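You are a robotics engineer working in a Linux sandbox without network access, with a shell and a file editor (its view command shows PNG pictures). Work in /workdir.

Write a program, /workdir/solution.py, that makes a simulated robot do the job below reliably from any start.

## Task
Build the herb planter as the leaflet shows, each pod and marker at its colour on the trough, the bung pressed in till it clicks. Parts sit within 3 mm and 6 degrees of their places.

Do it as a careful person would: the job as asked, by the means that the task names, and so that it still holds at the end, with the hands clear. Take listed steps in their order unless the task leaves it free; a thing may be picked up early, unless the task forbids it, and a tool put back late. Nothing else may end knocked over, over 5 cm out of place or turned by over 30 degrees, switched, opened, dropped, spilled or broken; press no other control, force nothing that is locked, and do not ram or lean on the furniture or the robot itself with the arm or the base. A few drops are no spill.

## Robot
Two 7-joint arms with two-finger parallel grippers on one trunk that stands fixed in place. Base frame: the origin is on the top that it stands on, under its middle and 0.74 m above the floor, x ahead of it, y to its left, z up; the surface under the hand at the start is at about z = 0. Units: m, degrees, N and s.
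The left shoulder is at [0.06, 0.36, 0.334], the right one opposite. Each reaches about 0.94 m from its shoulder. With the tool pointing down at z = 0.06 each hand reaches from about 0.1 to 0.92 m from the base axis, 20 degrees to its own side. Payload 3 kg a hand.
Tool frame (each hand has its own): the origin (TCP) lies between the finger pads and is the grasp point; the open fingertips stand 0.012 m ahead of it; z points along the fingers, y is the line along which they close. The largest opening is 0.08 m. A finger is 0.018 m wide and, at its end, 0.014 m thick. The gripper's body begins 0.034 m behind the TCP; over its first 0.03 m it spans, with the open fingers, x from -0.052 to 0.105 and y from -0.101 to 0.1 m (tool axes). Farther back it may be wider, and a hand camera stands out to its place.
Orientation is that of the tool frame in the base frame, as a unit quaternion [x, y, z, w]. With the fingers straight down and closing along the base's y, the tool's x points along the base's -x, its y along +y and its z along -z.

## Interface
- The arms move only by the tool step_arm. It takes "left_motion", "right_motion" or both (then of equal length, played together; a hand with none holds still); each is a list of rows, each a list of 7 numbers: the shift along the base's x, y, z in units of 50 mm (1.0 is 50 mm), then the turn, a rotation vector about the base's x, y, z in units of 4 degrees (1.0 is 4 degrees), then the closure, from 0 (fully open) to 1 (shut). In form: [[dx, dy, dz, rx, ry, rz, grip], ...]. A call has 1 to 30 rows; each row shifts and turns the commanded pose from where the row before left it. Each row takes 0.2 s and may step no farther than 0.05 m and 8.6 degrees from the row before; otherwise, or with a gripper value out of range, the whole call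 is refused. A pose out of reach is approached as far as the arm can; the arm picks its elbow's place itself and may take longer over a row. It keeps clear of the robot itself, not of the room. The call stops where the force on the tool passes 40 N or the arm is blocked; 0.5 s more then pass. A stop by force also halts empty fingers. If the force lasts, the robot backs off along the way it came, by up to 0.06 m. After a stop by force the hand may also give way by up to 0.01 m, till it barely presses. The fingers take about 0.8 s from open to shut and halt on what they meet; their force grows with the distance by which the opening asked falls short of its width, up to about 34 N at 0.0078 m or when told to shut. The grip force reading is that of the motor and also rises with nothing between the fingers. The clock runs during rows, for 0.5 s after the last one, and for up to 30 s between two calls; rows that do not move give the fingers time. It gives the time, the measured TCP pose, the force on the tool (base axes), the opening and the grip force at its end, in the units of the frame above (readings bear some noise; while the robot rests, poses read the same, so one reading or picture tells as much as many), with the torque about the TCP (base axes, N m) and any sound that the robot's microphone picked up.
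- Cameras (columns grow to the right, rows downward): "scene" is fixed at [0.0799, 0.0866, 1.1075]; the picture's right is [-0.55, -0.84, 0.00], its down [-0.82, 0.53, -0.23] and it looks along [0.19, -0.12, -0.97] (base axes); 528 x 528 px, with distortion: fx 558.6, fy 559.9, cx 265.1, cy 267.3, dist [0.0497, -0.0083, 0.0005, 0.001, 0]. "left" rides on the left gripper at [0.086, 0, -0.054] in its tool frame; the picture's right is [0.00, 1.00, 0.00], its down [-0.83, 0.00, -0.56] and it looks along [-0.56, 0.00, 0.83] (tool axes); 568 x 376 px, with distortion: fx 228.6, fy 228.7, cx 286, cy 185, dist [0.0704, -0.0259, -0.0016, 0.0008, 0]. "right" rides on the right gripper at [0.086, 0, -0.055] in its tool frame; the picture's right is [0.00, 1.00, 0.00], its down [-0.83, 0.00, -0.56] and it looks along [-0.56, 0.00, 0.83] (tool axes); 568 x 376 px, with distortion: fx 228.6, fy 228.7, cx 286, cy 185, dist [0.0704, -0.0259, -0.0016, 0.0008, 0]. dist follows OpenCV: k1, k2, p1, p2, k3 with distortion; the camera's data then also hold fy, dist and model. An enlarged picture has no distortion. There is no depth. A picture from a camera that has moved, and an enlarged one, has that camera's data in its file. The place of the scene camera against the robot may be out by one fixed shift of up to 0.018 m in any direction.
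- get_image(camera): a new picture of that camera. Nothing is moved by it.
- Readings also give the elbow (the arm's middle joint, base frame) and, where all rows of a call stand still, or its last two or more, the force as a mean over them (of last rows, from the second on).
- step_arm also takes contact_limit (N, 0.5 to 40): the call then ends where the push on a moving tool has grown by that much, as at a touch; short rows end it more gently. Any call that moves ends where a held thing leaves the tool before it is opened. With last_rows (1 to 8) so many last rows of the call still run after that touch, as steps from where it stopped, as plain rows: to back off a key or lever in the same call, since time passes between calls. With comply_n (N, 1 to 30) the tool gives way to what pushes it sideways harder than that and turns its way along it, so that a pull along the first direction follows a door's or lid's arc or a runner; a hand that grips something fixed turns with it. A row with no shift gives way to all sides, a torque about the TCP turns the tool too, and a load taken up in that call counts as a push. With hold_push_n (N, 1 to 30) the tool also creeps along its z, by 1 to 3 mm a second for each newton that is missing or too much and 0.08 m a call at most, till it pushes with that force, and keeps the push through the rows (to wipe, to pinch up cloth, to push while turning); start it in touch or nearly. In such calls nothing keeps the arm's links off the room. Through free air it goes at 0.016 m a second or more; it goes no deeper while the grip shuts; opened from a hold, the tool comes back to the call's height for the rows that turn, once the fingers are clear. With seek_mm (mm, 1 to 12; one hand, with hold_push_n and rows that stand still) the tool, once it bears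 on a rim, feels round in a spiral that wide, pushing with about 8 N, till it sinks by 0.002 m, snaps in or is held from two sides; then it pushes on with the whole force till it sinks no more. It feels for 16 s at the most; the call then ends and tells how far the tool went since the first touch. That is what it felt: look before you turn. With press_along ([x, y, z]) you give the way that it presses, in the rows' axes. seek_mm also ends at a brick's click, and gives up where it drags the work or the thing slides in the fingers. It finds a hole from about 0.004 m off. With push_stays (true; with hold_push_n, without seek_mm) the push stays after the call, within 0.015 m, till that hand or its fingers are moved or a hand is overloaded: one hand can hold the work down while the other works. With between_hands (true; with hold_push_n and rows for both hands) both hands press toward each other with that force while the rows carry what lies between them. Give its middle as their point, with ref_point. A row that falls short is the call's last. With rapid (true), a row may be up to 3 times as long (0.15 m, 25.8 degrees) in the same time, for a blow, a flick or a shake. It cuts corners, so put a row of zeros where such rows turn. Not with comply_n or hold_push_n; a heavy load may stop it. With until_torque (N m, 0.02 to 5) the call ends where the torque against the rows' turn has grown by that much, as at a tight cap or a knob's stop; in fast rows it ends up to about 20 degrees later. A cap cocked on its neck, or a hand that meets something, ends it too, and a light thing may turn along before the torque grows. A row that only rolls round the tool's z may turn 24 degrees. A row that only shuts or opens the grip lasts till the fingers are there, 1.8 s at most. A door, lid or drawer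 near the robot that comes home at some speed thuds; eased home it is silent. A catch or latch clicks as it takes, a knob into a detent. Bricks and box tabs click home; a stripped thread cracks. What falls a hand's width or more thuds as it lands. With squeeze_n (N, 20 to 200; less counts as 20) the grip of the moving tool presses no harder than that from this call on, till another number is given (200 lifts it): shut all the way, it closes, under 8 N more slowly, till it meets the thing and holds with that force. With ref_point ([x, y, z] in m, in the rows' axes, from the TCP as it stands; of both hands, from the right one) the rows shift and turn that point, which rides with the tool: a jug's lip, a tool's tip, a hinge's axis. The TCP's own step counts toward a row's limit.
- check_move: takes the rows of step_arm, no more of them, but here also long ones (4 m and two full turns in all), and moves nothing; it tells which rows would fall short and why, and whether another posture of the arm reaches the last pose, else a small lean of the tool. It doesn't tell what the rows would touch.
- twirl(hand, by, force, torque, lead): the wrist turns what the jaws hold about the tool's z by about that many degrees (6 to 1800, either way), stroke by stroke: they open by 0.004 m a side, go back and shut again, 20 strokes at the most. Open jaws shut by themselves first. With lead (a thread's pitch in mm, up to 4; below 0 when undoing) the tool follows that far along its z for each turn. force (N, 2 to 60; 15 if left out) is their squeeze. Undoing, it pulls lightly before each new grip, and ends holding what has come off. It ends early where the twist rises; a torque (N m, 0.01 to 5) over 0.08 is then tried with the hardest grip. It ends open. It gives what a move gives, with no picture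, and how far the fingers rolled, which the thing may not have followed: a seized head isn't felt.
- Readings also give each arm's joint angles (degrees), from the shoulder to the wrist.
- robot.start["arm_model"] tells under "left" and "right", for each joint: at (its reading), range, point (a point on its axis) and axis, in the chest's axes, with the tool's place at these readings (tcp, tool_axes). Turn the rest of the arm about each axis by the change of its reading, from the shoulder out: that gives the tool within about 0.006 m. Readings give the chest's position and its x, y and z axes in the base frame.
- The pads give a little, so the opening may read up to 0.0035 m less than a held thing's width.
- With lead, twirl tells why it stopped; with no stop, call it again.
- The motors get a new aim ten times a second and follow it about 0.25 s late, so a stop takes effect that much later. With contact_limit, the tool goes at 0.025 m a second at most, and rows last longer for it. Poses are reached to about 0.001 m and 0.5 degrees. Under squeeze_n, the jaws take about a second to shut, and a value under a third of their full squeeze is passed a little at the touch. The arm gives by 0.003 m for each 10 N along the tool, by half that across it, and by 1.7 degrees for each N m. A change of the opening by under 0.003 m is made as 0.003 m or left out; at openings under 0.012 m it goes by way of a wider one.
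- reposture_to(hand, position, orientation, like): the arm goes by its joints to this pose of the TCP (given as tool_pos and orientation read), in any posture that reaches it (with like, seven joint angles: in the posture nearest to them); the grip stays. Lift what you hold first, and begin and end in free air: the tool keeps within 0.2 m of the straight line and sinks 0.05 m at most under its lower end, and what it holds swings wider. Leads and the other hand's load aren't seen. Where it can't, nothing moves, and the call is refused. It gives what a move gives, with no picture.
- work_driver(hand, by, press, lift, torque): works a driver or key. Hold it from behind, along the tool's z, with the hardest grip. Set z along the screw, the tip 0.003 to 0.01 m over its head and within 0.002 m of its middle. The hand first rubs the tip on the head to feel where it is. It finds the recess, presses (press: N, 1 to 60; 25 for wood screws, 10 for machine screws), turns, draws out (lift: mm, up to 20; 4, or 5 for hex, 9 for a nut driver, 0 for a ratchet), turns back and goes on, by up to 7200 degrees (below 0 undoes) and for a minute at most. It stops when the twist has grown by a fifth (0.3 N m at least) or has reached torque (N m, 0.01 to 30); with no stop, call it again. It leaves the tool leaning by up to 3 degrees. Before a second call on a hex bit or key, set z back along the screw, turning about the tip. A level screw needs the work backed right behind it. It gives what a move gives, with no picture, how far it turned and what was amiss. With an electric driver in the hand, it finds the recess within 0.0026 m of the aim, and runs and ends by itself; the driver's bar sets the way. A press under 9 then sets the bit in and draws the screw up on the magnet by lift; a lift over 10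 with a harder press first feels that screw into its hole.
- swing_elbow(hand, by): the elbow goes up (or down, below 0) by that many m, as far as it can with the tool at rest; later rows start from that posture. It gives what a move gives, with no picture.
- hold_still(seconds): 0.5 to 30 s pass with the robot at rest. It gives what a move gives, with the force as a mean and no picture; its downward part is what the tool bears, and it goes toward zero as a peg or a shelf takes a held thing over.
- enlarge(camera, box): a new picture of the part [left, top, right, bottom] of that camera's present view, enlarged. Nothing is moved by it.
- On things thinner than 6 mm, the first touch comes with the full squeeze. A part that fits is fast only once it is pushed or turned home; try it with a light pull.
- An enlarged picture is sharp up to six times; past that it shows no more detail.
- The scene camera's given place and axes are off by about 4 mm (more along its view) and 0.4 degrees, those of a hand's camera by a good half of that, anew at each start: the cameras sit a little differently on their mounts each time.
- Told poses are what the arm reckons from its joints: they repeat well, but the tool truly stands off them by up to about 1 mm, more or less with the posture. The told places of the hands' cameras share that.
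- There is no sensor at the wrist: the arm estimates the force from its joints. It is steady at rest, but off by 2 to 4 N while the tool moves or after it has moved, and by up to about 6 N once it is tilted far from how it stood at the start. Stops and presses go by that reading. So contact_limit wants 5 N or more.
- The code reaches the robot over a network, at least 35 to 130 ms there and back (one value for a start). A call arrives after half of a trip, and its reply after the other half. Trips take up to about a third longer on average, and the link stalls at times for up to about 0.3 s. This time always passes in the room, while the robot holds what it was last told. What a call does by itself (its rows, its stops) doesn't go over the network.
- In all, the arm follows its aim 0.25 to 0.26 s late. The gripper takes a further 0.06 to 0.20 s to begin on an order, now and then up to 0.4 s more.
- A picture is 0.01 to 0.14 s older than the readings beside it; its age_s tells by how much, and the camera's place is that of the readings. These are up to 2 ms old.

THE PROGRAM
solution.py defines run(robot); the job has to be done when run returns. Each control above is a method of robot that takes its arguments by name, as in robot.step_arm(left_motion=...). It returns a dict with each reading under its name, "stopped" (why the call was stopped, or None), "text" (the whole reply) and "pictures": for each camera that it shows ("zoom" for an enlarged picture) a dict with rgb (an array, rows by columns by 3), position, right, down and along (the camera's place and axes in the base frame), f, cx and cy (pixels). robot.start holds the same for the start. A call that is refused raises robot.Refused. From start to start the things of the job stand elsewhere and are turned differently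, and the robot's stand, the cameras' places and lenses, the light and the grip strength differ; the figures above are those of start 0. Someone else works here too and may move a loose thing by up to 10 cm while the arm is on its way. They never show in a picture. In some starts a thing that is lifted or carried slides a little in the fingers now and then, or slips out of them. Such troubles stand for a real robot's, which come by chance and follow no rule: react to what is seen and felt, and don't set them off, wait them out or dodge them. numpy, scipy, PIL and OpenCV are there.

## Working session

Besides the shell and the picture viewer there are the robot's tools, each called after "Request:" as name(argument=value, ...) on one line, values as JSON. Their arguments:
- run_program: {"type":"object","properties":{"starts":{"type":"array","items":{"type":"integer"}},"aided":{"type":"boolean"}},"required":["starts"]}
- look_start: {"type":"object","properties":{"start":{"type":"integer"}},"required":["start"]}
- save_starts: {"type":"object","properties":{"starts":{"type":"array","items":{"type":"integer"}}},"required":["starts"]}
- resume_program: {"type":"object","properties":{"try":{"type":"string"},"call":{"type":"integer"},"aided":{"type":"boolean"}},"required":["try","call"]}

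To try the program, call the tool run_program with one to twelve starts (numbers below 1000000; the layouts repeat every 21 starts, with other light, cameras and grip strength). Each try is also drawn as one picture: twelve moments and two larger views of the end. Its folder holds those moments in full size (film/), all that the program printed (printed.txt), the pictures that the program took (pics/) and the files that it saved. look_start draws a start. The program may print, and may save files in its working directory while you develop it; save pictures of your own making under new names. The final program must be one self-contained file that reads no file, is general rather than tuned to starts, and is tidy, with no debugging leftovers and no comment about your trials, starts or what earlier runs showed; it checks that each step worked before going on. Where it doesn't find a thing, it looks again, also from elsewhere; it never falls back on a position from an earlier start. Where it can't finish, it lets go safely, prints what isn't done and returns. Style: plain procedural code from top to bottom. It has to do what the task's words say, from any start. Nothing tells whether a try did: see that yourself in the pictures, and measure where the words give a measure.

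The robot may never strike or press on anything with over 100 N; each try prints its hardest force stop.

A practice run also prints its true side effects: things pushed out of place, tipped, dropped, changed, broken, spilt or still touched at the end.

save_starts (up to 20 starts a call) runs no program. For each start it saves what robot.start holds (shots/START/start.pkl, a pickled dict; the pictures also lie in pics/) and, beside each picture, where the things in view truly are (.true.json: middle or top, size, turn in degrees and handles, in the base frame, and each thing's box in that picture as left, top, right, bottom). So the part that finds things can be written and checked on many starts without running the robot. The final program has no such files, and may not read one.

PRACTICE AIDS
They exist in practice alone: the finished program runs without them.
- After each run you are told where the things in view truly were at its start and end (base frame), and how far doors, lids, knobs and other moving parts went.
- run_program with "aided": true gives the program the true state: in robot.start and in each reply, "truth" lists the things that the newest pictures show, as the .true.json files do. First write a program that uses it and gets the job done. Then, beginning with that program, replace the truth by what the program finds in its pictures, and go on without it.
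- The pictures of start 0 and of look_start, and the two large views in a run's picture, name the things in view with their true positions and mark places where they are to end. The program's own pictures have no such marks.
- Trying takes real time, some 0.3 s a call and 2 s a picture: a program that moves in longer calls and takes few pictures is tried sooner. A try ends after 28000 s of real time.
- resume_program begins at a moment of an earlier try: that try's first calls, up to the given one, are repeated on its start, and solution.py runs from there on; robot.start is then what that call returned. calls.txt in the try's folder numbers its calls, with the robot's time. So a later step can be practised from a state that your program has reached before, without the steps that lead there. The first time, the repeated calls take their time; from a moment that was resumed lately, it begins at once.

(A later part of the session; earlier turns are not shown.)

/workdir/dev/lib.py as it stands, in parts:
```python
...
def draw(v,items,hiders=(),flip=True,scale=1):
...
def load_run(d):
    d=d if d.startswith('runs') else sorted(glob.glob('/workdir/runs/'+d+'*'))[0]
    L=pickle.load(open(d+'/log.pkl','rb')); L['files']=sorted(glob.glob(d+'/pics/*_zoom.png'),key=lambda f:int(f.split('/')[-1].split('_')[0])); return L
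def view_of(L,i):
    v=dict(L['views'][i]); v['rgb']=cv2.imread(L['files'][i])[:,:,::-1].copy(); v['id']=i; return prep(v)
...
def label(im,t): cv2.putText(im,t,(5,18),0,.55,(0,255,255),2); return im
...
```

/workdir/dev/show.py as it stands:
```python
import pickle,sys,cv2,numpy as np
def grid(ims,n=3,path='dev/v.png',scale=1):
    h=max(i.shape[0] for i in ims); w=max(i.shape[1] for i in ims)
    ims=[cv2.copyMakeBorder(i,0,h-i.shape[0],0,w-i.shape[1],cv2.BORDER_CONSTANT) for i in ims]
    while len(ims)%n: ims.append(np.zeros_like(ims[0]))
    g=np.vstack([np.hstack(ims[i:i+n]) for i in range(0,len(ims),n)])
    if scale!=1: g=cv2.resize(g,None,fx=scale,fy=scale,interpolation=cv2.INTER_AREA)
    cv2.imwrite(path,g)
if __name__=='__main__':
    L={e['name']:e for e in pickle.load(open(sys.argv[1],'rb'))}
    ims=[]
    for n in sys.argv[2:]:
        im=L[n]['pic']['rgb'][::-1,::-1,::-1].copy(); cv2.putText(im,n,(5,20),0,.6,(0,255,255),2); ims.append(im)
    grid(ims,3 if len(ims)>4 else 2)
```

```bash
cd /workdir && echo "runs with logs: $(ls runs/*/printed.txt | wc -l)"; cat runs/0[4-8]*/printed.txt | grep -o "the .* has slipped" | sort | uniq -c; grep -l "bar has slipped\|plate has slipped" runs/*/debug.txt runs/*/printed.txt; echo; for f in runs/0[6-8]*/debug.txt; do awk -v f=$f '/== bar/{b=1} b&&/sink left/{print f, $0; b=0}' $f; done | sed 's/F \[.*at/at/' | cut -c1-110 | tail -70; cat dev/tail.py
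```

```text
runs with logs: 286
      1 the bar has slipped
      4 the basket has slipped
      2 the bung has slipped
      4 the dome has slipped
      1 the green marker has slipped
      1 the purple marker has slipped
runs/032_start21/debug.txt
runs/032_start22/debug.txt
runs/033_start40/debug.txt
runs/042_start121/debug.txt
runs/061_start305/debug.txt
runs/061_start309/debug.txt
runs/071_start311/debug.txt
runs/075_start184/debug.txt
runs/083_start227/debug.txt
runs/029_start8/printed.txt
runs/062_start174/printed.txt

runs/060_start150/debug.txt [1058 163]    sink left -1.0 at [  0.11   9.25 175.34] open 31.7
runs/060_start153/debug.txt [1117 166]    sink left -1.5 at [ -0.     7.74 174.54] open 31.7
runs/060_start155/debug.txt [1160 184]    sink left -1.1 at [ -0.19   7.8  174.9 ] open 31.6
runs/060_start156/debug.txt [1122 174]    sink left -1.2 at [ -0.38   7.8  175.22] open 31.6
runs/060_start159/debug.txt [1078 156]    sink left -0.7 at [  0.21   8.51 175.86] open 31.6
runs/060_start161/debug.txt [1005 158]    sink left -1.0 at [ -0.36   7.78 175.  ] open 31.8
runs/060_start164/debug.txt [1178 178]    sink left 10.6 at [  0.18   8.06 186.44] open 31.5
runs/060_start165/debug.txt [1027 151]    sink left -1.5 at [ -0.4    8.19 174.85] open 31.5
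runs/060_start172/debug.txt [1610 222]    sink left -0.9 at [ -0.34   8.36 174.92] open 31.7
runs/061_start300/debug.txt [1512 205]    sink left -0.9 at [ -0.36   9.06 175.27] open 31.7
runs/061_start301/debug.txt [ 920 154]    sink left -0.9 at [  0.32   7.9  175.46] open 31.7
runs/061_start303/debug.txt [1147 183]    sink left -1.1 at [ -0.28   8.02 175.16] open 31.6
runs/061_start306/debug.txt [1405 198]    sink left -1.3 at [  0.03   8.28 174.68] open 31.7
runs/061_start308/debug.txt [1133 174]    sink left -1.2 at [ -0.39   8.34 174.53] open 31.5
runs/061_start309/debug.txt [1184 185]    sink left 10.3 at [ -0.65   8.41 186.2 ] open 31.5
runs/063_start177/debug.txt [1056 170]    sink left -0.6 at [ -0.34   8.56 175.4 ] open 31.7
runs/063_start179/debug.txt [1015 173]    sink left -1.5 at [  0.2    8.22 174.91] open 31.7
runs/071_start310/debug.txt [1098 189]    sink left 10.7 at [  0.36   7.7  186.63] open 31.6
runs/071_start311/debug.txt [1050 171]    sink left -1.3 at [ -0.17   8.33 174.95] open 31.7
runs/071_start312/debug.txt [1137 170]    sink left -1.6 at [  0.06   8.12 175.18] open 31.4
runs/071_start313/debug.txt [1040 177]    sink left 9.9 at [  0.11   7.91 186.05] open 31.6
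runs/071_start314/debug.txt [ 922 167]    sink left -1.4 at [ -0.18   8.31 174.8 ] open 31.6
runs/071_start315/debug.txt [1045 183]    sink left -1.3 at [  0.03   7.72 175.16] open 31.6
runs/072_start316/debug.txt [1200 205]    sink left 7.8 at [  0.14   8.23 183.9 ] open 31.5
runs/072_start317/debug.txt [1059 184]    sink left -1.4 at [ -0.2    8.06 174.92] open 31.7
runs/072_start318/debug.txt [1101 181]    sink left 10.6 at [  0.28   7.49 186.47] open 31.6
runs/072_start318/debug.txt [1316 218]    sink left 11.0 at [  0.87   8.16 186.85] open 31.3
runs/072_start318/debug.txt [1415 230]    sink left 2.3 at [  0.14   8.44 178.12] open 31.3
runs/072_start319/debug.txt [1391 196]    sink left 0.4 at [  0.8    8.47 178.14] open 31.6
runs/072_start320/debug.txt [1113 190]    sink left -1.3 at [ -0.     7.43 175.2 ] open 31.8
runs/072_start321/debug.txt [1191 175]    sink left -0.8 at [  0.41   8.16 175.29] open 31.7
runs/073_start320/debug.txt [1053 175]    sink left -1.3 at [ -0.03   7.65 174.83] open 31.5
runs/073_start320/debug.txt [1252 213]    sink left -1.3 at [ -0.08   7.91 175.05] open 31.5
runs/073_start321/debug.txt [1177 178]    sink left -0.2 at [ -0.91   7.62 175.35] open 31.7
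runs/073_start321/debug.txt [1366 216]    sink left -1.0 at [  0.11   7.63 175.01] open 31.7
runs/075_start184/debug.txt [1023 169]    sink left 9.4 at [  0.01   8.17 185.2 ] open 31.6
runs/075_start194/debug.txt [1003 163]    sink left -1.1 at [  0.01   8.83 175.07] open 31.7
runs/075_start195/debug.txt [1325 185]    sink left -1.1 at [ -0.39   8.48 174.81] open 31.7
runs/075_start196/debug.txt [1112 181]    sink left -1.4 at [  0.22   8.59 174.65] open 31.7
runs/075_start197/debug.txt [1153 191]    sink left -0.8 at [ -0.75   7.91 176.56] open 31.7
runs/075_start198/debug.txt [1315 195]    sink left -0.4 at [  0.25   8.56 175.7 ] open 31.7
runs/075_start199/debug.txt [1019 167]    sink left -1.2 at [  0.6    7.9  175.51] open 31.7
runs/075_start200/debug.txt [1088 178]    sink left 10.9 at [  0.37   7.85 187.06] open 31.6
runs/075_start200/debug.txt [1149 188]    sink left 0.3 at [ -0.22   8.2  175.11] open 31.6
runs/075_start201/debug.txt [1111 179]    sink left 0.0 at [  0.15   8.08 177.69] open 31.6
runs/075_start201/debug.txt [1167 189]    sink left 1.0 at [ -0.57   8.55 176.45] open 31.6
runs/075_start202/debug.txt [1070 189]    sink left -1.0 at [ -0.37   8.06 175.4 ] open 31.6
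runs/077_start183/debug.txt [1036 173]    sink left -1.1 at [ -0.38   7.93 175.65] open 31.6
runs/077_start193/debug.txt [1289 189]    sink left -1.0 at [ -0.38   7.97 175.03] open 31.7
runs/077_start197/debug.txt [1047 182]    sink left -0.6 at [ -0.75   8.21 175.03] open 31.7
runs/077_start204/debug.txt [2079 275]    sink left -1.0 at [  0.24   7.94 176.04] open 31.8
runs/077_start214/debug.txt [1196 174]    sink left -0.7 at [ -0.11   8.82 175.55] open 31.7
runs/077_start235/debug.txt [1332 185]    sink left -1.4 at [ -0.06   7.71 174.71] open 31.7
runs/082_start212/debug.txt [1895 108]    sink left 10.7 at [ -0.22   9.21 186.85] open 31.6
runs/083_start218/debug.txt [1207 194]    sink left 0.0 at [  1.02   8.01 177.86] open 31.7
runs/083_start218/debug.txt [1261 203]    sink left 0.3 at [ -0.12   8.4  175.61] open 31.7
runs/083_start219/debug.txt [1143 176]    sink left -1.3 at [ -0.14   8.55 175.05] open 31.8
runs/083_start220/debug.txt [ 982 171]    sink left -1.1 at [ -0.33   8.2  175.69] open 31.5
runs/083_start221/debug.txt [1174 191]    sink left -0.2 at [  0.47   8.51 177.43] open 31.4
runs/083_start221/debug.txt [1234 200]    sink left 0.5 at [ -0.07   8.33 175.98] open 31.4
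runs/083_start222/debug.txt [1123 178]    sink left -1.3 at [  0.58   8.36 175.48] open 31.7
runs/083_start223/debug.txt [1182 189]    sink left -0.9 at [ -0.59   7.81 174.95] open 31.5
runs/083_start224/debug.txt [1113 181]    sink left -0.9 at [  0.58   8.25 176.91] open 31.6
runs/083_start225/debug.txt [ 986 167]    sink left -0.8 at [ -0.49   7.93 175.59] open 31.6
runs/083_start226/debug.txt [ 950 169]    sink left 10.7 at [ -0.09   8.32 186.4 ] open 31.8
runs/083_start228/debug.txt [1103 168]    sink left -1.0 at [ -0.48   8.57 175.53] open 31.7
runs/083_start229/debug.txt [1010 175]    sink left -1.3 at [ -0.01   7.98 175.2 ] open 31.7


# ======== development logging
import pickle as _pk, time as _tm, traceback as _tb
np.set_printoptions(precision=2,suppress=True,linewidth=190)
import builtins as _bi
_DBG=open('debug.txt','w')
def print(*a,**k):
    _bi.print(*a,file=_DBG,flush=True)
    if str(a[0]).startswith(('Not done','The planter','Traceback','The trough')): _bi.print(*a)
_LOG={'views':[],'fits':[],'events':[]}
_LOUD=[False]; _KEYS=set()
def _t(): return '[%4d %3d]'%(now['readings'].get('t',0),len(_LOG['views']))
def _pv(p): return np.concatenate([p[:3,3],[tilt_of(p),heading(p[:3,0])]])
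def _d(a,b): return np.concatenate([(inverse(a)@b)[:3,3],Rotation.from_matrix((inverse(a)@b)[:3,:3]).as_rotvec(degrees=True)])
def _state(): return {k:_pk.loads(_pk.dumps(now.get(k))) for k in ('parts','mat','trough','fixtures','camera fix','colour cast','ruled out')}
def _wrap(name,before=None,after=None):
    f=globals()[name]
    def g(*a,**k):
        c=before(*a,**k) if before else None
        r=f(*a,**k)
        if after: after(r,c,*a,**k)
        return r
    globals()[name]=g
def _photo(v,c,*a):
    v['id']=len(_LOG['views']); _LOG['views'].append({k:x for k,x in v.items() if k not in('rgb','smooth')})
_wrap('photograph',after=_photo)
def _note(r,c,reply):
    s={k:v for k,v in reply.items() if k not in _KEYS and not k.startswith('stopped in')} if _KEYS and 'left_tool_pos' in reply else None
    if not _KEYS: _KEYS.update(reply); _KEYS.update(['stopped','text','pictures','truth','stops so far']+[h+x for h in HANDS for x in ('_mean force'," joints allow a turn about the tool's z of")])
    if reply.get('stopped') or s: print(_t(),'     stopped:',str(reply.get('stopped')).replace('the force on the tool changed by as much as was asked','touch').split('; the commanded')[0][:160],s or '')
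    if 'text' in reply: _LOG['events'].append((len(_LOG['views']),reply['text'],reply.get('truth')))
_wrap('note',after=_note)
def _ev(tag,part,views,**k): _LOG['fits'].append(dict(tag=tag,kind=part['kind'],pose=part['pose'],idx=[p is part for p in now['parts']].index(True),views=[v['id'] for v in views],state=_state(),**k))
def _survey(r,c):
    if now['trough'] is None: return print('survey failed')
    print(_t(),'survey',r,_pv(now['trough']),now['colour cast'],{h:_d(np.eye(4),now['camera fix'][h]) for h in HANDS})
    print('   ',' | '.join('%s %s'%(p['kind'],'LOST' if p['pose'] is None else '%.2f'%p['score']+(' t%d'%tilt_of(p['pose']) if tilt_of(p['pose'])>2 else '')) for p in now['parts'])); _LOG['world']=_state()
_wrap('survey',after=_survey)
_wrap('plan_step',before=lambda s,p:_tm.process_time(),after=lambda r,c,s,p:print(_t(),'== %s: %s cost %.0f lean %.0f yaw %.0f at %s %s (%.0fs)'%(r['part']['kind'],r['hand'],r['cost'],angle(r['tool'][:3,2],-UP),heading(r['tool'][:3,0]),_pv(r['part']['pose']).round(),'' if r['goal']['step'] else 'STAGE',_tm.process_time()-c) if r else '== NO PLAN'))
def _cred(r,c,views,part,score,pose):
    if r: part['score']=score
_wrap('credible',after=_cred)
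_wrap('search',before=lambda p:print(_t(),'search',p['kind'],p['last pose'] is not None and p['last pose'][:3,3]),after=lambda r,c,p:print(_t(),'  found',r and (_pv(p['pose']),'%.2f'%p['score'])))
def _stood(r,c,views,part,score,pose):
    if _LOUD[0]: print(_t(),'   refit %.2f (was %.2f)'%(r[0],part['score']),(r[1]-part['pose'])[:3,3],'tilt %.1f free %.2f/%.1f'%(tilt_of(r[1]),score,tilt_of(pose))); _ev('refit',dict.__call__(part) if 0 else part,views,result=r)
_wrap('grounded',after=_stood)
_r0=refit
def refit(*a):
    _LOUD[0]=True
    try: return _r0(*a)
    finally: _LOUD[0]=False
_wrap('take',after=lambda r,c,plan:print(_t(),'   held %.1f'%plan['part']['width'],_d(inverse(plan['hold']['tool']),plan['part']['in hand'])))
def _lih(r,c,h,views):
    p=now['held'][h]; k=p['kind']; b=np.array([[0,0,0.],[0,0,corners_of(k)[-1,2]]]); d=carry(p['in hand'],b)-carry(c,b)
    print(_t(),'   in hand %.2f bottom %s top %s turn %s'%(_F[-7],d[0],d[1],turn_between(c,p['in hand'])),'SLID' if any(_O[-2:]) else ''); _ev('hand',p,views,prior=c,hand=h)
_wrap('look_in_hand',before=lambda h,v:now['held'][h]['in hand'],after=_lih)
_wrap('track_trough',before=lambda v,p:now['trough'],after=lambda r,c,v,p:(print(_t(),'   trough %.2f'%_S[0],_d(c,now['trough'])[[0,1,2,5]]),_ev('trough',p,v,result=(0,now['trough']),prior=c)))
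def _sink(r,c,h,b):
    p=now['held'][h]; print(_t(),'   sink left %.1f'%r,'F',reading(h,'contact_force'),'off',tool_of(h)[:2,3]-b[:2],'at',carry(inverse(now['trough']),(tool_of(h)@p['in hand'])[:3,3]) if p else '','open %.1f'%opening_of(h))
_wrap('sink',before=lambda h,b:tool_of(h),after=_sink)
def _play(r,c,h,rows,**o):
    if 'hold_push_n' in o or o.get('contact_limit',0)>20: print(_t(),'   push moved',(tool_of(h)-c)[:3,3],'F',reading(h,'contact_force'))
_wrap('play',before=lambda h,*a,**o:tool_of(h),after=_play)
_S=[0]
_F=[]; _O=[0]
_wrap('fit',after=lambda r,c,*a,**k:(_S.__setitem__(0,r[0]),_F.append(r[0])))
_wrap('outdoes',after=lambda r,c,*a:_O.append(r))
_wrap('examine',before=lambda p:(_pv(p['pose']),p['score']),after=lambda r,c,p:print(_t(),'  examine',p['kind'],c[0].round(),'%.2f'%c[1],'->',r and (_pv(p['pose']).round(),'%.2f'%p['score'])))
_wrap('seated_pose',after=lambda r,c,v,p:(print(_t(),'   confirm %.2f'%r[0],_d(p['pose'],r[1]),'' if sits_at(p['seat'],r[1]) else 'OFF'),_ev('confirm',p,v,result=r)))
_wrap('set_down',before=lambda h:print(_t(),'set down'))
_wrap('regain_trough',before=lambda h:print(_t(),'regain'),after=lambda r,c,h:print(_t(),'  trough now',_pv(now['trough'])))
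_run=run
def run(robot):
    try: _run(robot)
    except Exception: _tb.print_exc(); print(_tb.format_exc())
    finally:
        _LOG['end']=_state(); _pk.dump(_LOG,open('log.pkl','wb')); print('cpu %.0f'%_tm.process_time())

_wrap('glide',after=lambda r,c,h,t:print(_t(),'   glide',t[-1][:3,3]))
_wrap('reposture',after=lambda r,c,h,q:(not r or np.abs(q-joints_of(h)).max()>20) and print(_t(),'   reposture',r,q.round(),joints_of(h).round()))
def _save(step):
    s={k:v for k,v in now.items() if k not in('robot','lens')}; s['readings']={k:v for k,v in now['readings'].items() if k not in('pictures','truth','text')}
    s['lens']={h:dict(now['lens'][h],rgb=now['lens'][h]['rgb'].shape) for h in HANDS}
    _LOG.setdefault('saves',[]).append((step,_pk.dumps(s),dict(SEAT_HEIGHTS)))
_wrap('try_step',before=_save)
def _marg(r,c,h,ends,sc):
    low=[(round(float(m)),s[0][1][:3,3].round().tolist()) for m,s in r['margins'] if m<8]
    if low or r['own margin']<0: print(_t(),'   margins',low,'own %.0f'%r['own margin'])
_wrap('with_margins',after=_marg)
_wrap('joint_route',after=lambda r,c,h,a,b,s:r is None and print(_t(),'   NO ROUTE',h,a.round(),b.round()))
_wrap('doubt',before=lambda f:print(_t(),'LOOK OVER',f,(tool_of('left')@MOUNT['left'])[:3,3]))
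_wrap('find_leaflet',after=lambda r,c,v:print('leaflet',carry(inverse(now['mat']),carry(r[1],[0,-28.5,-162.5])).round(),'%.1f'%heading((inverse(now['mat'])@r[1])[:3,0])))
```

```bash
cd /workdir && cat dev/lib.py dev/spot.py dev/drop.py; cat src/50_cam.py src/60_fit.py
```

```text
import glob,pickle,sys,time
sys.path.insert(0,'/workdir/dev')
from show import grid
for _f in sorted(glob.glob('/workdir/src/*.py')): exec(compile(open(_f).read(),_f,'exec'))
np.set_printoptions(precision=2,suppress=True,linewidth=170)
STARTS=[0,1,3,4,5,6,8,9,11,12,14,17]
def reset():
    now.clear(); now['colour cast']={h:np.zeros(2) for h in HANDS}; now['parts']=[]; now['camera fix']={h:np.eye(4) for h in HANDS}
    now['ruled out']=[]; now.update(trough=None,fixtures=[],held={h:None for h in HANDS},missed={h:[] for h in HANDS})
def prep(v):
    v['smooth']=cv2.GaussianBlur(np.float32(v['rgb']),(0,0),0.7); return v
def survey_of(s):
    V,t=pickle.load(open(f'/workdir/runs/012_start{s}/survey.pkl','rb'))
    return [prep(v) for p in V for v in p],t
def kind_of(n):
    for a,b in (('basil','green'),('thyme','purple'),('chives','yellow')):
        if a in n: return n.replace(a,b)
    return n.split()[-1]
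def draw(v,items,hiders=(),flip=True,scale=1):
    im=cv2.resize(v['rgb'][:,:,::-1].copy(),None,fx=scale,fy=scale,interpolation=cv2.INTER_CUBIC)
    for kind,pose in items:
        eye=camera_of(v)[:3,3]; P,T,N,C=outline(kind,pose,eye)
        P=P[(P-eye)@camera_of(v)[:3,2]>10]
        if len(P): P=P[~hidden(list(hiders)+hand_solids(v['tool'],v['opening']),eye,P)]
        for a in (project(v,P)+.5)*scale-.5:
            if abs(a).max()<5000: cv2.circle(im,(int(a[0]*16),int(a[1]*16)),14,(255,0,255),-1,cv2.LINE_AA,4)
    return im[::-1,::-1].copy() if flip else im
def pv(p): return np.concatenate([p[:3,3],[angle(p[:3,2],UP),heading(p[:3,0])]])
def load_run(d):
    d=d if d.startswith('runs') else sorted(glob.glob('/workdir/runs/'+d+'*'))[0]
    L=pickle.load(open(d+'/log.pkl','rb')); L['files']=sorted(glob.glob(d+'/pics/*_zoom.png'),key=lambda f:int(f.split('/')[-1].split('_')[0])); return L
def view_of(L,i):
    v=dict(L['views'][i]); v['rgb']=cv2.imread(L['files'][i])[:,:,::-1].copy(); v['id']=i; return prep(v)
def restore(L,e):
    reset(); now.update(pickle.loads(pickle.dumps(e['state']))); return [view_of(L,i) for i in e['views']],now['parts'][e['idx']]
def label(im,t): cv2.putText(im,t,(5,18),0,.55,(0,255,255),2); return im
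import json
def plain_views(d,hands):
    """views of a non-debug run; hands: string of l/r per zoom picture"""
    fs=sorted(glob.glob(d+'/pics/*_zoom.png'),key=lambda f:int(f.split('/')[-1].split('_')[0]))
    out=[]
    for f,h in zip(fs,hands):
        if h=='-': continue
        c=json.load(open(f[:-3]+'json')); c['rgb']=cv2.imread(f)[:,:,::-1].copy()
        v=make_view({'l':'left','r':'right'}[h],c,80); v['id']=len(out); out.append(v)
    return out
# usage: spot.py RUN x,y,z [x,y,z ...] [from=N] : crops round points in all of a run's pictures
import sys,glob,json,cv2,numpy as np
sys.path.insert(0,'/workdir/dev')
from show import grid
d=sys.argv[1]; pts=[np.array(a.split(','),float) for a in sys.argv[2:] if ',' in a]
opt=dict(a.split('=') for a in sys.argv[2:] if '=' in a)
times=[l.split()[1] for l in open(d+'/calls.txt') if 'enlarge' in l]
files=sorted(glob.glob(d+'/pics/*_zoom.png'),key=lambda f:int(f.split('/')[-1].split('_')[0]))
ims=[]; S=int(opt.get('s',150))
for k,P in enumerate(pts):
  for i,f in enumerate(files):
    if not float(opt.get('from',0))<=float(times[i])<=float(opt.get('to',1e9)): continue
    c=json.load(open(f[:-3]+'json')); c=c.get('camera',c) if isinstance(c.get('camera'),dict) else c
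    R=np.array([c['right'],c['down'],c['along']]); l=R@(P-1000*np.array(c['position']))
    if l[2]<20: continue
    im=cv2.imread(f); x,y=np.array([c['cx'],c['cy']])+c['f']*l[:2]/l[2]; r=int(float(opt.get('r',45))*c['f']/l[2])
    if not(-r*.4<x<im.shape[1]+r*.4 and -r*.4<y<im.shape[0]+r*.4): continue
    b=2*r+2; im=cv2.copyMakeBorder(im,b,b,b,b,cv2.BORDER_CONSTANT); x,y=int(x)+b,int(y)+b
    im=cv2.resize(im[y-r:y+r,x-r:x+r],(S,S),interpolation=cv2.INTER_AREA)[::-1,::-1].copy()
    cv2.putText(im,'%d:%d %ss'%(k,i,times[i].split('.')[0]),(3,14),0,.45,(0,255,255),1); ims.append(im)
print(len(ims)); grid(ims,1250//S)

# ======== practice only: lets go of parts in mid-carry to exercise the recovery
_DOOM={'rng':None,'next':None}
_take0=take
def take(plan):
    if _DOOM['rng'] is None: _DOOM['rng']=np.random.default_rng(int(1e4*abs(np.sum(now['robot'].start['left_joint angles']))+1e6*abs(now['robot'].start['right_tool_pos'][0])))
    _take0(plan)
    _DOOM['next']=_DOOM['rng'].choice([0,1,_DOOM['rng'].random(),_DOOM['rng'].random()]) if _DOOM['rng'].random()<0.15 else None
_swing0=swing
def swing(hand,joints,splits=5):
    if now['held'][hand] and _DOOM['next'] is not None and splits==5:
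        f,_DOOM['next']=_DOOM['next'],None
        if f>0: _swing0(hand,joints_of(hand)+f*(joints-joints_of(hand)),4)
        p=now['held'][hand]
        print(_t(),'INJECTED DROP',p['kind'],'%.2f'%f,p['pose'][:3,3],carry(inverse(now['trough']),p['pose'][:3,3]))
        set_jaws(hand,p['width']+6); set_jaws(hand,0,squeeze_n=GENTLE_GRIP)
    return _swing0(hand,joints,splits)
# ---------------------------------------------------------------- taking pictures

MOUNT = {hand: frame([85.65, 0, height], rot(2, 90) @ rot(0, -34.2))
         for hand, height in (('left', -54.6), ('right', -53.7))}


def camera_of(view):
    return view['told'] @ now['camera fix'][view['hand']]


def project(view, points, camera=None):
    local = carry(inverse(camera_of(view) if camera is None else camera), points)
    return view['centre'] + view['f'] * local[..., :2] / np.maximum(local[..., 2:], 1e-3)


def in_picture(view, pixels, border=2):
    return ((pixels > border) & (pixels < np.array(view['rgb'].shape[1::-1]) - 1 - border)).all(-1)


def make_view(hand, picture, opening):
    axes = Rotation.from_matrix(np.array([picture['right'], picture['down'], picture['along']]).T).as_matrix()
    told = frame(1000 * np.array(picture['position']), axes)
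    return {'hand': hand, 'told': told, 'tool': told @ inverse(MOUNT[hand]), 'opening': opening, 'f': picture['f'],
            'centre': np.array([picture['cx'], picture['cy']]), 'rgb': np.asarray(picture['rgb']),
            'smooth': cv2.GaussianBlur(np.float32(picture['rgb']), (0, 0), 0.7)}


def photograph(hand, window):
    """An enlarged picture of a window (left, top, right, bottom) of a hand's camera."""
    picture = now['robot'].enlarge(camera=hand, box=[float(v) for v in window])['pictures']['zoom']
    view = make_view(hand, picture, opening_of(hand))
    now['seen tool'][hand] = view['tool']
    now['tool offset'][hand] = view['tool'][:3, 3] - 1000 * reading(hand, 'tool_pos')
    return view


def close_up(hand, points, spare=8):
    """A picture that just takes in these points, with some mm to spare."""
    lens = now['lens'][hand]
    size = np.array(lens['rgb'].shape[1::-1], float)
    local = carry(inverse(tool_of(hand) @ MOUNT[hand] @ now['camera fix'][hand]), points)
    flat = np.clip(local[:, :2] / np.maximum(local[:, 2:], 10), -1.3, 1.3)
    square = (flat ** 2).sum(1, keepdims=True)
    swell = 1 + lens['dist'][0] * square + lens['dist'][1] * square ** 2
    pixels = [lens['cx'], lens['cy']] + lens['f'] * flat * swell
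    low, high = np.clip(pixels.min(0), 0, size), np.clip(pixels.max(0), 0, size)
    extent = high - low + 2 * spare * lens['f'] / max(np.median(local[:, 2]), 60)
    half = size / 2 * np.clip((extent / size).max(), 1 / 6, 1)
    middle = np.clip((low + high) / 2, half, size - half)
    return photograph(hand, np.concatenate([np.maximum(middle - half, 0), np.minimum(middle + half, size)]))


def wide_views(hand):
    """Two pictures that cover all that a hand's camera sees beyond its fingers."""
    height, width = now['lens'][hand]['rgb'].shape[:2]
    return [photograph(hand, [left, 0, left + width * 2 // 3, height * 2 // 3]) for left in (0, width - width * 2 // 3)]


def aim_camera(hand, target, bearing, slant, reach, leeway=25):
    """Brings a hand's camera to look at a point: toward a bearing, slanting from the vertical, from a distance."""
    poses, costs = [], []
    for swerve in np.arange(-leeway, leeway + 1, 12.5 if leeway < 60 else 20):
        for lean, back in ((0, 0), (-10, 0), (10, 0), (0, 50), (-10, 50), (20, 50)):
            sight = rot(2, bearing + swerve) @ rot(1, -slant - lean) @ -UP
            axes = rot(2, bearing + swerve) @ rot(1, 21 - slant - lean) @ DOWN
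            poses.append(frame(target - (reach + back) * sight - axes @ MOUNT[hand][:3, 3], axes))
            costs.append(3 * abs(swerve) / leeway + abs(lean) / 5 + back / 20)
    joints = best_posture(hand, poses, costs)
    if joints is None or not travel(hand, joints):
        return False
    play(hand, [np.zeros(6)])
    return True


def views_round(part, hands):
    """Close pictures of a part, each from another side; first from where least of it is hidden."""
    middle, reach, solids = box_of(part).mean(0), 130 + span_of(part['kind']), solids_around(part)
    points = carry(part['pose'], surface_of(part['kind'])[::11])
    sights = [(hidden(solids, middle + reach * rot(2, bearing) @ rot(1, -slant) @ UP, points).mean()
               + abs(bearing) / 900 + abs(slant - 32) / 200, bearing, slant)
              for bearing in range(-135, 181, 45) for slant in (12, 32)]
    taken = []
    for _, bearing, slant in sorted(sights):
        if all(abs(wrapped(bearing - other)) > 60 for other in taken):
            hand = next((hand for hand in hands if aim_camera(hand, middle, bearing, slant, reach)), None)
            if hand:
                taken.append(bearing)
                yield close_up(hand, box_of(part), 25)
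# ---------------------------------------------------------------- fitting a part's outline to pictures

# Kinds of parts whose edges show also where the same colour lies on both sides.
CREASED = ('bung', 'marker')


def piece_edges(solid, eye):
    """Points and directions along the rims, edges and outlines of one solid."""
    shape, at, size = solid
    lines, points, tangents = [], [], []
    heights = [-size[2], size[2]] if size[2] > 0.1 else [size[2]]
    if shape == 'box':
        corners = np.array([(-1, -1), (1, -1), (1, 1), (-1, 1)]) * size[:2]
        lines += [([*corners[k - 1], z], [*corners[k], z]) for k in range(4) for z in heights]
        lines += [([*corner, -size[2]], [*corner, size[2]]) for corner in corners]
    else:
        for z in heights:
            radius = size[int(z > 0)]
            around = np.linspace(0, 2 * np.pi, int(14 + 1.3 * radius), endpoint=False)
            points.append(np.stack([radius * np.cos(around), radius * np.sin(around), np.full(len(around), z)], 1))
            tangents.append(np.stack([-np.sin(around), np.cos(around), 0 * around], 1))
        x, y, z = (eye - at[:3, 3]) @ at[:3, :3]
        cosine = (size[:2].mean() + z * (size[1] - size[0]) / (2 * size[2])) / np.hypot(x, y)
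        if abs(cosine) < 1:
            for a in np.arctan2(y, x) + np.array([-1, 1]) * np.arccos(cosine):
                lines.append([[r * np.cos(a), r * np.sin(a), z] for r, z in zip(size[:2], (-size[2], size[2]))])
    for start, end in np.array(lines):
        length = np.linalg.norm(end - start)
        if length > 3:
            count = int(1.6 * length ** 0.55)
            points.append(start + ((np.arange(count) + 1) / (count + 1))[:, None] * (end - start))
            tangents.append(np.tile((end - start) / length, (count, 1)))
    return carry(at, np.vstack(points)), np.vstack(tangents) @ at[:3, :3].T


def outline(kind, pose, eye):
    """The edges of a part that show from the eye: points, tangents, outward normals and the colour inside."""
    colours = np.array([colour for colour, _ in PIECES[kind]] + ['none'])
    solids = placed(pose, [solid for _, solid in PIECES[kind]])
    edges = [piece_edges(solid, eye) for solid in solids]
    owner = np.concatenate([[k] * len(points) for k, (points, _) in enumerate(edges)])
    points, tangents = (np.vstack(column) for column in zip(*edges))
    normals = unit(np.cross(points - eye, tangents))
    probes = unit(np.vstack([points - 0.15 * normals, points + 0.15 * normals]) - eye)
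    ranges = np.linalg.norm(points - eye, axis=1)
    depths = np.array([ray_entry(solid, eye, probes) for solid in solids] + [np.full(len(probes), 1e6)])
    clear = np.isin(colours, ('clear', 'glass'))
    depths[np.ix_(clear, np.tile(~clear[owner], 2))] = np.inf
    first, depths = depths.argmin(0).reshape(2, -1), depths.min(0).reshape(2, -1)
    flipped = first[0] != owner
    normals[flipped] *= -1
    inner, outer = np.where(flipped, first[::-1], first)
    beyond = np.where(flipped, depths[0], depths[1]) - ranges
    distinct = (colours[inner] != colours[outer]) | (beyond > 4) | (family(kind) in CREASED)
    keep = (inner == owner) & (beyond > -0.8) & distinct
    marks = colours[owner] == 'mark'
    normals[marks] *= -1
    inside = colours[np.where(marks, outer, owner)]
    keep &= inside != 'none'
    return points[keep], tangents[keep], normals[keep], inside[keep]


def hand_solids(tool, opening):
    """The gripper, for telling what it hides."""
    solids = [box([-22, -102, -110], [22, 102, -33]), box([-54, -18, -90], [-28, 18, -43])]
    for side in (1, -1):
        solids += [slab(21, 17, -7, 13, 0, side * (opening / 2 + 6.5)),
                   slab(22, 18, -19, -7, 0, side * (opening / 2 + 14)),
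                   slab(22, 22, -34, -19, 0, side * (opening / 2 + 17))]
    return placed(tool, solids)


def edge_candidates(view, kind, pose, hiders, reach):
    """For each visible edge point of a part, the four likeliest steps in the picture within reach (mm) of it."""
    camera = camera_of(view)
    eye = camera[:3, 3]
    points, tangents, normals, colours = outline(kind, pose, eye)
    keep = in_picture(view, project(view, points, camera), 3) & ((points - eye) @ camera[:3, 2] > 20)
    keep[keep] = ~hidden(hiders + hand_solids(view['tool'], view['opening']), eye, points[keep] + 0.7 * normals[keep])
    if keep.sum() < 4:
        return None
    points, tangents, normals, colours = points[keep], tangents[keep], normals[keep], colours[keep]
    pixels = project(view, points, camera)
    across = (project(view, points + 0.1 * normals, camera) - pixels) * 10
    along = unit(project(view, points + 0.1 * tangents, camera) - pixels)
    pixel_size = 1 / np.linalg.norm(across, axis=1)
    count = int(np.clip(reach / np.median(pixel_size), 4, 60) / 0.7) + 4
    offsets = 0.7 * np.arange(-count, count + 1) * pixel_size[:, None]
    grid = pixels[:, None] + offsets[..., None] * across[:, None]
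    profile = sum(cv2.remap(view['smooth'], np.float32(grid + k * along[:, None]), None, cv2.INTER_LINEAR,
                            borderMode=cv2.BORDER_REPLICATE) for k in (-1.3, 0, 1.3)) / 3
    slope = np.linalg.norm(profile[:, 2:] - profile[:, :-2], axis=2)
    before, middle, after = slope[:, 2:-4], slope[:, 3:-3], slope[:, 4:-2]
    peak = np.clip((before - after) / (before - 2 * middle + after - 1e-6), -1, 1)
    places = offsets[:, 4:-4] + 0.35 * pixel_size[:, None] * peak
    inside, outside = profile[:, 1:-7], profile[:, 7:-1]
    contrast = middle / (profile[:, 4:-4].mean(2) + 25)
    weights = np.zeros(middle.shape)
    for colour in set(colours):
        rows = colours == colour
        weights[rows] = edge_weight(view, colour, contrast[rows], inside[rows], outside[rows])
    weights *= (middle > before) & (middle >= after)
    best = np.argsort(-weights * np.exp(-0.3 * (places / reach) ** 2), axis=1)[:, :4]
    return {'points': points, 'normals': normals, 'places': np.take_along_axis(places, best, 1),
            'weights': np.take_along_axis(weights, best, 1), 'blur': np.hypot(0.6 * pixel_size, 0.12)}


def shows(view, points):
    """Whether the box round these points reaches into a view."""
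    pixels = project(view, points)
    return (pixels.max(0) > 0).all() and (pixels.min(0) < view['rgb'].shape[1::-1]).all()


def joined(matches):
    return {key: np.concatenate([match[key] for match in matches]) for key in matches[0]}


def motion_rates(match, pivot):
    """How each edge point moves outward with the shifts and turns of a frame."""
    lever = np.cross(match['points'] - pivot[:3, 3], match['normals'])
    return np.hstack([match['normals'] @ pivot[:3, :3], np.radians(lever @ pivot[:3, :3])])


def agreement(match, moves, width):
    """For each set of outward moves and each edge point, how well its candidates agree with the move."""
    misses = (match['places'] - moves[..., None]) / np.hypot(match['blur'], width)[:, None]
    return match['weights'] / (1 + 0.5 * misses ** 2) ** 2


def search_motion(match, rates, spread, slack):
    """The motion within its spread that most edge points agree on, by narrowing random trials."""
    chance = np.random.default_rng(1)
    some = slice(None, None, 1 + len(rates) // 260)
    match, rates = {key: value[some] for key, value in match.items()}, rates[some]
    middle, scatter = np.zeros(len(spread)), np.diag(spread ** 2)
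    for _ in range(5):
        trials = chance.multivariate_normal(middle, scatter, 350, method='cholesky')
        trials[0] = middle
        width = np.hypot(slack, 0.35 * np.sqrt(((rates @ scatter) * rates).sum(1).mean()))
        prior = 1 - 0.012 * ((trials / spread) ** 2).sum(1)
        scores = agreement(match, trials @ rates.T, width).max(-1).mean(-1) * prior
        elite = trials[np.argsort(-scores)[:18]]
        middle, scatter = elite[:9].mean(0), np.cov(elite.T) + 0.08 * scatter
    return middle


def settle_motion(match, rates, spread, motion, origin, slack):
    """Robust least squares from a first motion."""
    index = np.arange(len(rates))
    for width in slack + np.array([0.8, 0.5, 0.3, 0.15, 0.05, 0, 0]):
        votes = agreement(match, rates @ motion, width)
        pick = votes.argmax(1)
        weights = votes[index, pick] / (match['blur'] ** 2 + slack ** 2) * min(1, 3 * len(spread) ** 2 / len(rates))
        information = rates.T @ (weights[:, None] * rates) + np.diag(spread ** -2)
        motion = np.linalg.solve(information, rates.T @ (weights * match['places'][index, pick]) + origin / spread ** 2)
    return motion


def matches_in(views, kind, pose, hiders, reach):
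    return list(filter(None, (edge_candidates(view, kind, pose, hiders, reach) for view in views)))


def fit_once(views, kind, pose, spread, hiders, pivot, slack):
    total, score, count = np.zeros(6), 0, 0
    reach = 2 * spread[:3].max() + np.radians(2 * spread[3:].max()) * min(span_of(kind), 120) / 2 + 1
    for stage, reach in enumerate((reach, reach / 3 + 1, 1.5)):
        matches = matches_in(views, kind, pose, hiders, reach)
        if not matches:
            return 0, pose, 0
        match = joined(matches)
        rates = motion_rates(match, pivot)
        motion = search_motion(match, rates, spread / (1 + 2 * stage), slack) if stage < 2 else np.zeros(6)
        motion = settle_motion(match, rates, spread, motion, -total, slack)
        step = pivot @ frame(motion[:3], turn(motion[3:])) @ inverse(pivot)
        pose, pivot, total = trued(step @ pose), shifted(pivot, pivot[:3, :3] @ motion[:3]), total + motion
        score, count = agreement(match, rates @ motion, slack + 0.15).max(1).mean(), len(rates)
    return score, pose, count


def fit(views, kind, pose, spreads, hiders, pivot=None, slack=0.3):
    """Fits a part to pictures from a first pose, once for each spread by which that may be off (three shifts, three
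    turns of the pivot frame). Gives the share of its outline that is found, the pose, and how many points show."""
    views = [view for view in views if shows(view, carry(pose, corners_of(kind)))]
    score, count = 1, 0
    for spread in np.array(spreads, float):
        if score > 0.1:
            about = frame(carry(pose, middle_of(kind))) if pivot is None else pivot
            score, pose, count = fit_once(views, kind, pose, spread, hiders, about, slack)
    return score, pose, count


def own_evidence(views, kind, pose, rival, hiders):
    """How well the views show those edges of a part in a pose that would lie elsewhere in a rival pose."""
    matches = matches_in(views, kind, pose, hiders, 1.5)
    if not matches:
        return 0
    match = joined(matches)
    moves = ((carry(rival @ inverse(pose), match['points']) - match['points']) * match['normals']).sum(1)
    votes = agreement(match, 0 * moves, 0.3).max(1)[np.abs(moves) > 1.6]
    return votes.sum() / (len(votes) + 8)


def outdoes(views, kind, rival, expected, hiders):
    """Whether the pictures speak clearly for a rival pose of a part rather than for the expected one."""
    evidence = own_evidence(views, kind, expected, rival, hiders)
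    margin = 0.25 if kind == 'dome' else 0.15
    return own_evidence(views, kind, rival, expected, hiders) > max(1.35 * evidence, evidence + margin)


def calibrate(views, trough):
    """Finds the trough's pose together with how each hand's camera sits on its mount."""
    spread = np.array([8, 8, 0.5, 0.1, 0.1, 3] + [2, 2, 2, 0.3, 0.3, 0.3] * 2)
    total = np.zeros(18)
    for reach, slack in ((10, 3), (6, 1.5), (3, 0.6), (2, 0.3)):
        matches, rates = [], []
        for view in views:
            match = edge_candidates(view, 'trough', trough, [], reach)
            if match:
                own = -motion_rates(match, camera_of(view))
                mounts = [own * (view['hand'] == hand) for hand in HANDS]
                matches.append(match)
                rates.append(np.hstack([motion_rates(match, trough)] + mounts))
        motion = settle_motion(joined(matches), np.vstack(rates), spread, np.zeros(18), -total, slack)
        total += motion
        steps = [frame(step[:3], turn(step[3:])) for step in motion.reshape(3, 6)]
        trough = trough @ steps[0]
        for hand, step in zip(HANDS, steps[1:]):
            now['camera fix'][hand] = now['camera fix'][hand] @ step
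    return trough
```

```bash
cd /workdir && cat runs/*/debug.txt | grep -o "the .* has slipped" | sed 's/green \|purple \|yellow //' | sort | uniq -c; ls runs/*/debug.txt | wc -l; for f in $(grep -l "bar has slipped\|plate has slipped" runs/*/debug.txt); do echo "--- $f"; grep -E -A0 "INJECTED DROP (bar|plate)|(bar|plate) has slipped|examine (bar|plate)|== (bar|plate)|Not done|built" $f | cut -c1-150 | head -9; done; tail -5 runs/062_start174/printed.txt
```

```text
      6 the bar has slipped
     30 the basket has slipped
      5 the bung has slipped
     15 the dome has slipped
      1 the float has slipped
      9 the marker has slipped
      4 the plate has slipped
      7 the pod has slipped
      7 the post has slipped
      4 the tube has slipped
159
--- runs/032_start21/debug.txt
[  37  16] == plate: left cost 8 lean 0 yaw 169 at [ 204. -100.    8.    0.   79.]  (0s)
--
[ 865 155] == bar: left cost 6 lean 0 yaw 93 at [466. -77.  49.   0. -87.]  (0s)
--
Setback: the bar has slipped out of the fingers.
--
[ 906 163]   examine bar [466. -75.  48.   0. -88.] 0.81 -> (array([466., -75.,  51.,   0., -88.]), '0.66')
--
[ 906 163] == bar: left cost 4 lean 0 yaw 92 at [466. -75.  51.   0. -88.]  (0s)
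--- runs/032_start22/debug.txt
[  38  16] == plate: left cost 8 lean 0 yaw -178 at [ 248. -111.    9.    0.  -88.]  (0s)
--
[ 905 153] == bar: left cost 5 lean 0 yaw 92 at [ 480. -104.   49.    0.  -88.]  (0s)
--
Setback: the bar has slipped out of the fingers.
--
[ 950 161]   examine bar [ 480. -100.   49.    0.  -88.] 0.81 -> (array([ 480., -100.,   49.,    0.,  -88.]), '0.76')
--
[ 950 161] == bar: left cost 6 lean 0 yaw 92 at [ 480. -100.   49.    0.  -88.]  (0s)
--- runs/033_start40/debug.txt
[  46  16] == plate: left cost 9 lean 0 yaw -157 at [ 217. -119.    9.    0.  -67.]  (0s)
--
[ 915 151] == bar: left cost 7 lean 0 yaw 92 at [ 474. -131.   48.    0.  -88.]  (0s)
--
Setback: the bar has slipped out of the fingers.
--
[ 957 159]   examine bar [ 474. -131.   48.    0.  -88.] 0.92 -> (array([ 474., -131.,   48.,    0.,  -88.]), '0.76')
--
[ 957 159] == bar: left cost 7 lean 0 yaw 92 at [ 474. -131.   48.    0.  -88.]  (0s)
--- runs/042_start121/debug.txt
[  44  16] == plate: left cost 9 lean 0 yaw 176 at [ 235. -135.    9.    0.  -94.]  (0s)
--
Setback: the plate has slipped out of the fingers.
--
[ 124  24]   examine plate [ 237. -135.    9.    0.   86.] 0.82 -> (array([ 237., -135.,    9.,    0.,  -94.]), '0.76')
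--
[ 124  24] == plate: left cost 10 lean 0 yaw 176 at [ 237. -135.    9.    0.  -94.]  (0s)
--
[1166 182] == bar: left cost 8 lean 0 yaw 86 at [ 466. -151.   49.    0.  -94.]  (0s)
--- runs/061_start305/debug.txt
[  44  16] == plate: left cost 9 lean 0 yaw -178 at [ 238. -140.   11.    0.   92.]  (0s)
--
[ 101  18] INJECTED DROP plate 0.00 [ 239.24 -140.92  100.1 ] [   0.53 -113.21   99.01]
Setback: the plate has slipped out of the fingers.
--
[ 137  24]   examine plate [ 240. -143.   10.    0.   94.] 0.75 -> (array([ 240., -143.,   10.,    0.,   94.]), '0.75')
--
[ 137  24] == plate: left cost 10 lean 0 yaw -176 at [ 240. -143.   10.    0.   94.]  (0s)
--
--- runs/061_start309/debug.txt
[  42  16] == plate: left cost 11 lean 0 yaw 178 at [ 214. -166.   10.    0.   88.]  (0s)
--
[ 100  18] INJECTED DROP plate 0.00 [ 214.73 -166.23  100.42] [  -0.42 -113.41  100.04]
Setback: the plate has slipped out of the fingers.
--
[ 128  24]   examine plate [ 216. -170.   10.    0.   91.] 0.79 -> (array([ 216., -170.,   11.,    0.,   91.]), '0.71')
--
[ 128  24] == plate: left cost 11 lean 0 yaw -179 at [ 216. -170.   11.    0.   91.]  (0s)
--
--- runs/071_start311/debug.txt
[  47  16] == plate: left cost 9 lean 0 yaw 179 at [ 243. -145.   11.    0.   89.]  (1s)
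--
Setback: the plate has slipped out of the fingers.
--
[ 126  24]   examine plate [ 246. -135.   11.    0.   90.] 0.86 -> (array([ 247., -134.,   10.,    0.,   90.]), '0.65')
--
[ 126  24] == plate: left cost 14 lean 0 yaw 180 at [ 247. -134.   10.    0.   90.]  (0s)
--
[1008 166] == bar: left cost 8 lean 0 yaw 89 at [ 474. -150.   50.    0.  -91.]  (0s)
--- runs/075_start184/debug.txt
[  47  16] == plate: left cost 9 lean 0 yaw 176 at [ 234. -138.   10.    0.   86.]  (0s)
--
[ 922 156] == bar: left cost 8 lean 0 yaw 86 at [ 465. -152.   50.    0.  -94.]  (0s)
--
Setback: the bar has slipped out of the fingers.
--
[ 977 164]   examine bar [ 465. -151.   50.    0.  -94.] 0.83 -> (array([ 466., -150.,   48.,    0.,  -94.]), '0.59')
--
[ 977 164] == bar: left cost 7 lean 0 yaw 86 at [ 466. -150.   48.    0.  -94.]  (0s)
--- runs/083_start227/debug.txt
[  44  16] == plate: left cost 9 lean 0 yaw 179 at [ 245. -146.    9.    0.  -91.]  (0s)
--
[1016 171] == bar: left cost 9 lean 0 yaw 89 at [ 475. -152.   49.    0.  -91.]  (0s)
--
Setback: the bar has slipped out of the fingers.
--
[1080 189]   examine bar [ 432. -157.   26.   90.   90.] 0.62 -> (array([ 434., -160.,   22.,   16.,  -90.]), '0.52')
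--
[1107 195]   examine bar [ 432. -169.   26.   90.   90.] 0.63 -> (array([ 435., -169.,   18.,   16.,  -90.]), '0.49')
Setback: the dome has slipped out of the fingers.
Setback: the dome has slipped out of the fingers.
Setback: the bar has slipped out of the fingers.
The planter is built.
```

```bash
cd /workdir && python3 - <<'E'
exec(open('/workdir/dev/lib.py').read())
L=load_run('runs/083_start227')
ims=[]
for i in (183,184,185,186,187,188):
    v=view_of(L,i); ims.append(label(cv2.resize(draw(v,[]),(620,410)),str(i)))
grid(ims,2)
E
grep -n "" runs/083_start227/calls.txt | awk '$2>1030 && $2<1060' | cut -c1-150
```

```text
543:543 1031.0 s step_arm
544:544 1031.1 s enlarge
545:545 1034.1 s step_arm
546:546 1036.7 s step_arm
547:547 1038.7 s step_arm
548:548 1041.5 s step_arm
549:549 1042.9 s reposture_to
550:550 1044.9 s hold_still
551:551 1046.7 s step_arm
552:552 1046.8 s enlarge
553:553 1047.2 s enlarge
554:554 1047.7 s enlarge
555:555 1048.0 s enlarge
556:556 1048.3 s enlarge
557:557 1048.7 s enlarge
558:558 1049.0 s enlarge
559:559 1049.2 s enlarge
560:560 1052.9 s reposture_to
561:561 1053.7 s step_arm
562:562 1053.7 s enlarge
563:563 1054.1 s enlarge
564:564 1056.4 s reposture_to
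565:565 1058.5 s reposture_to
```

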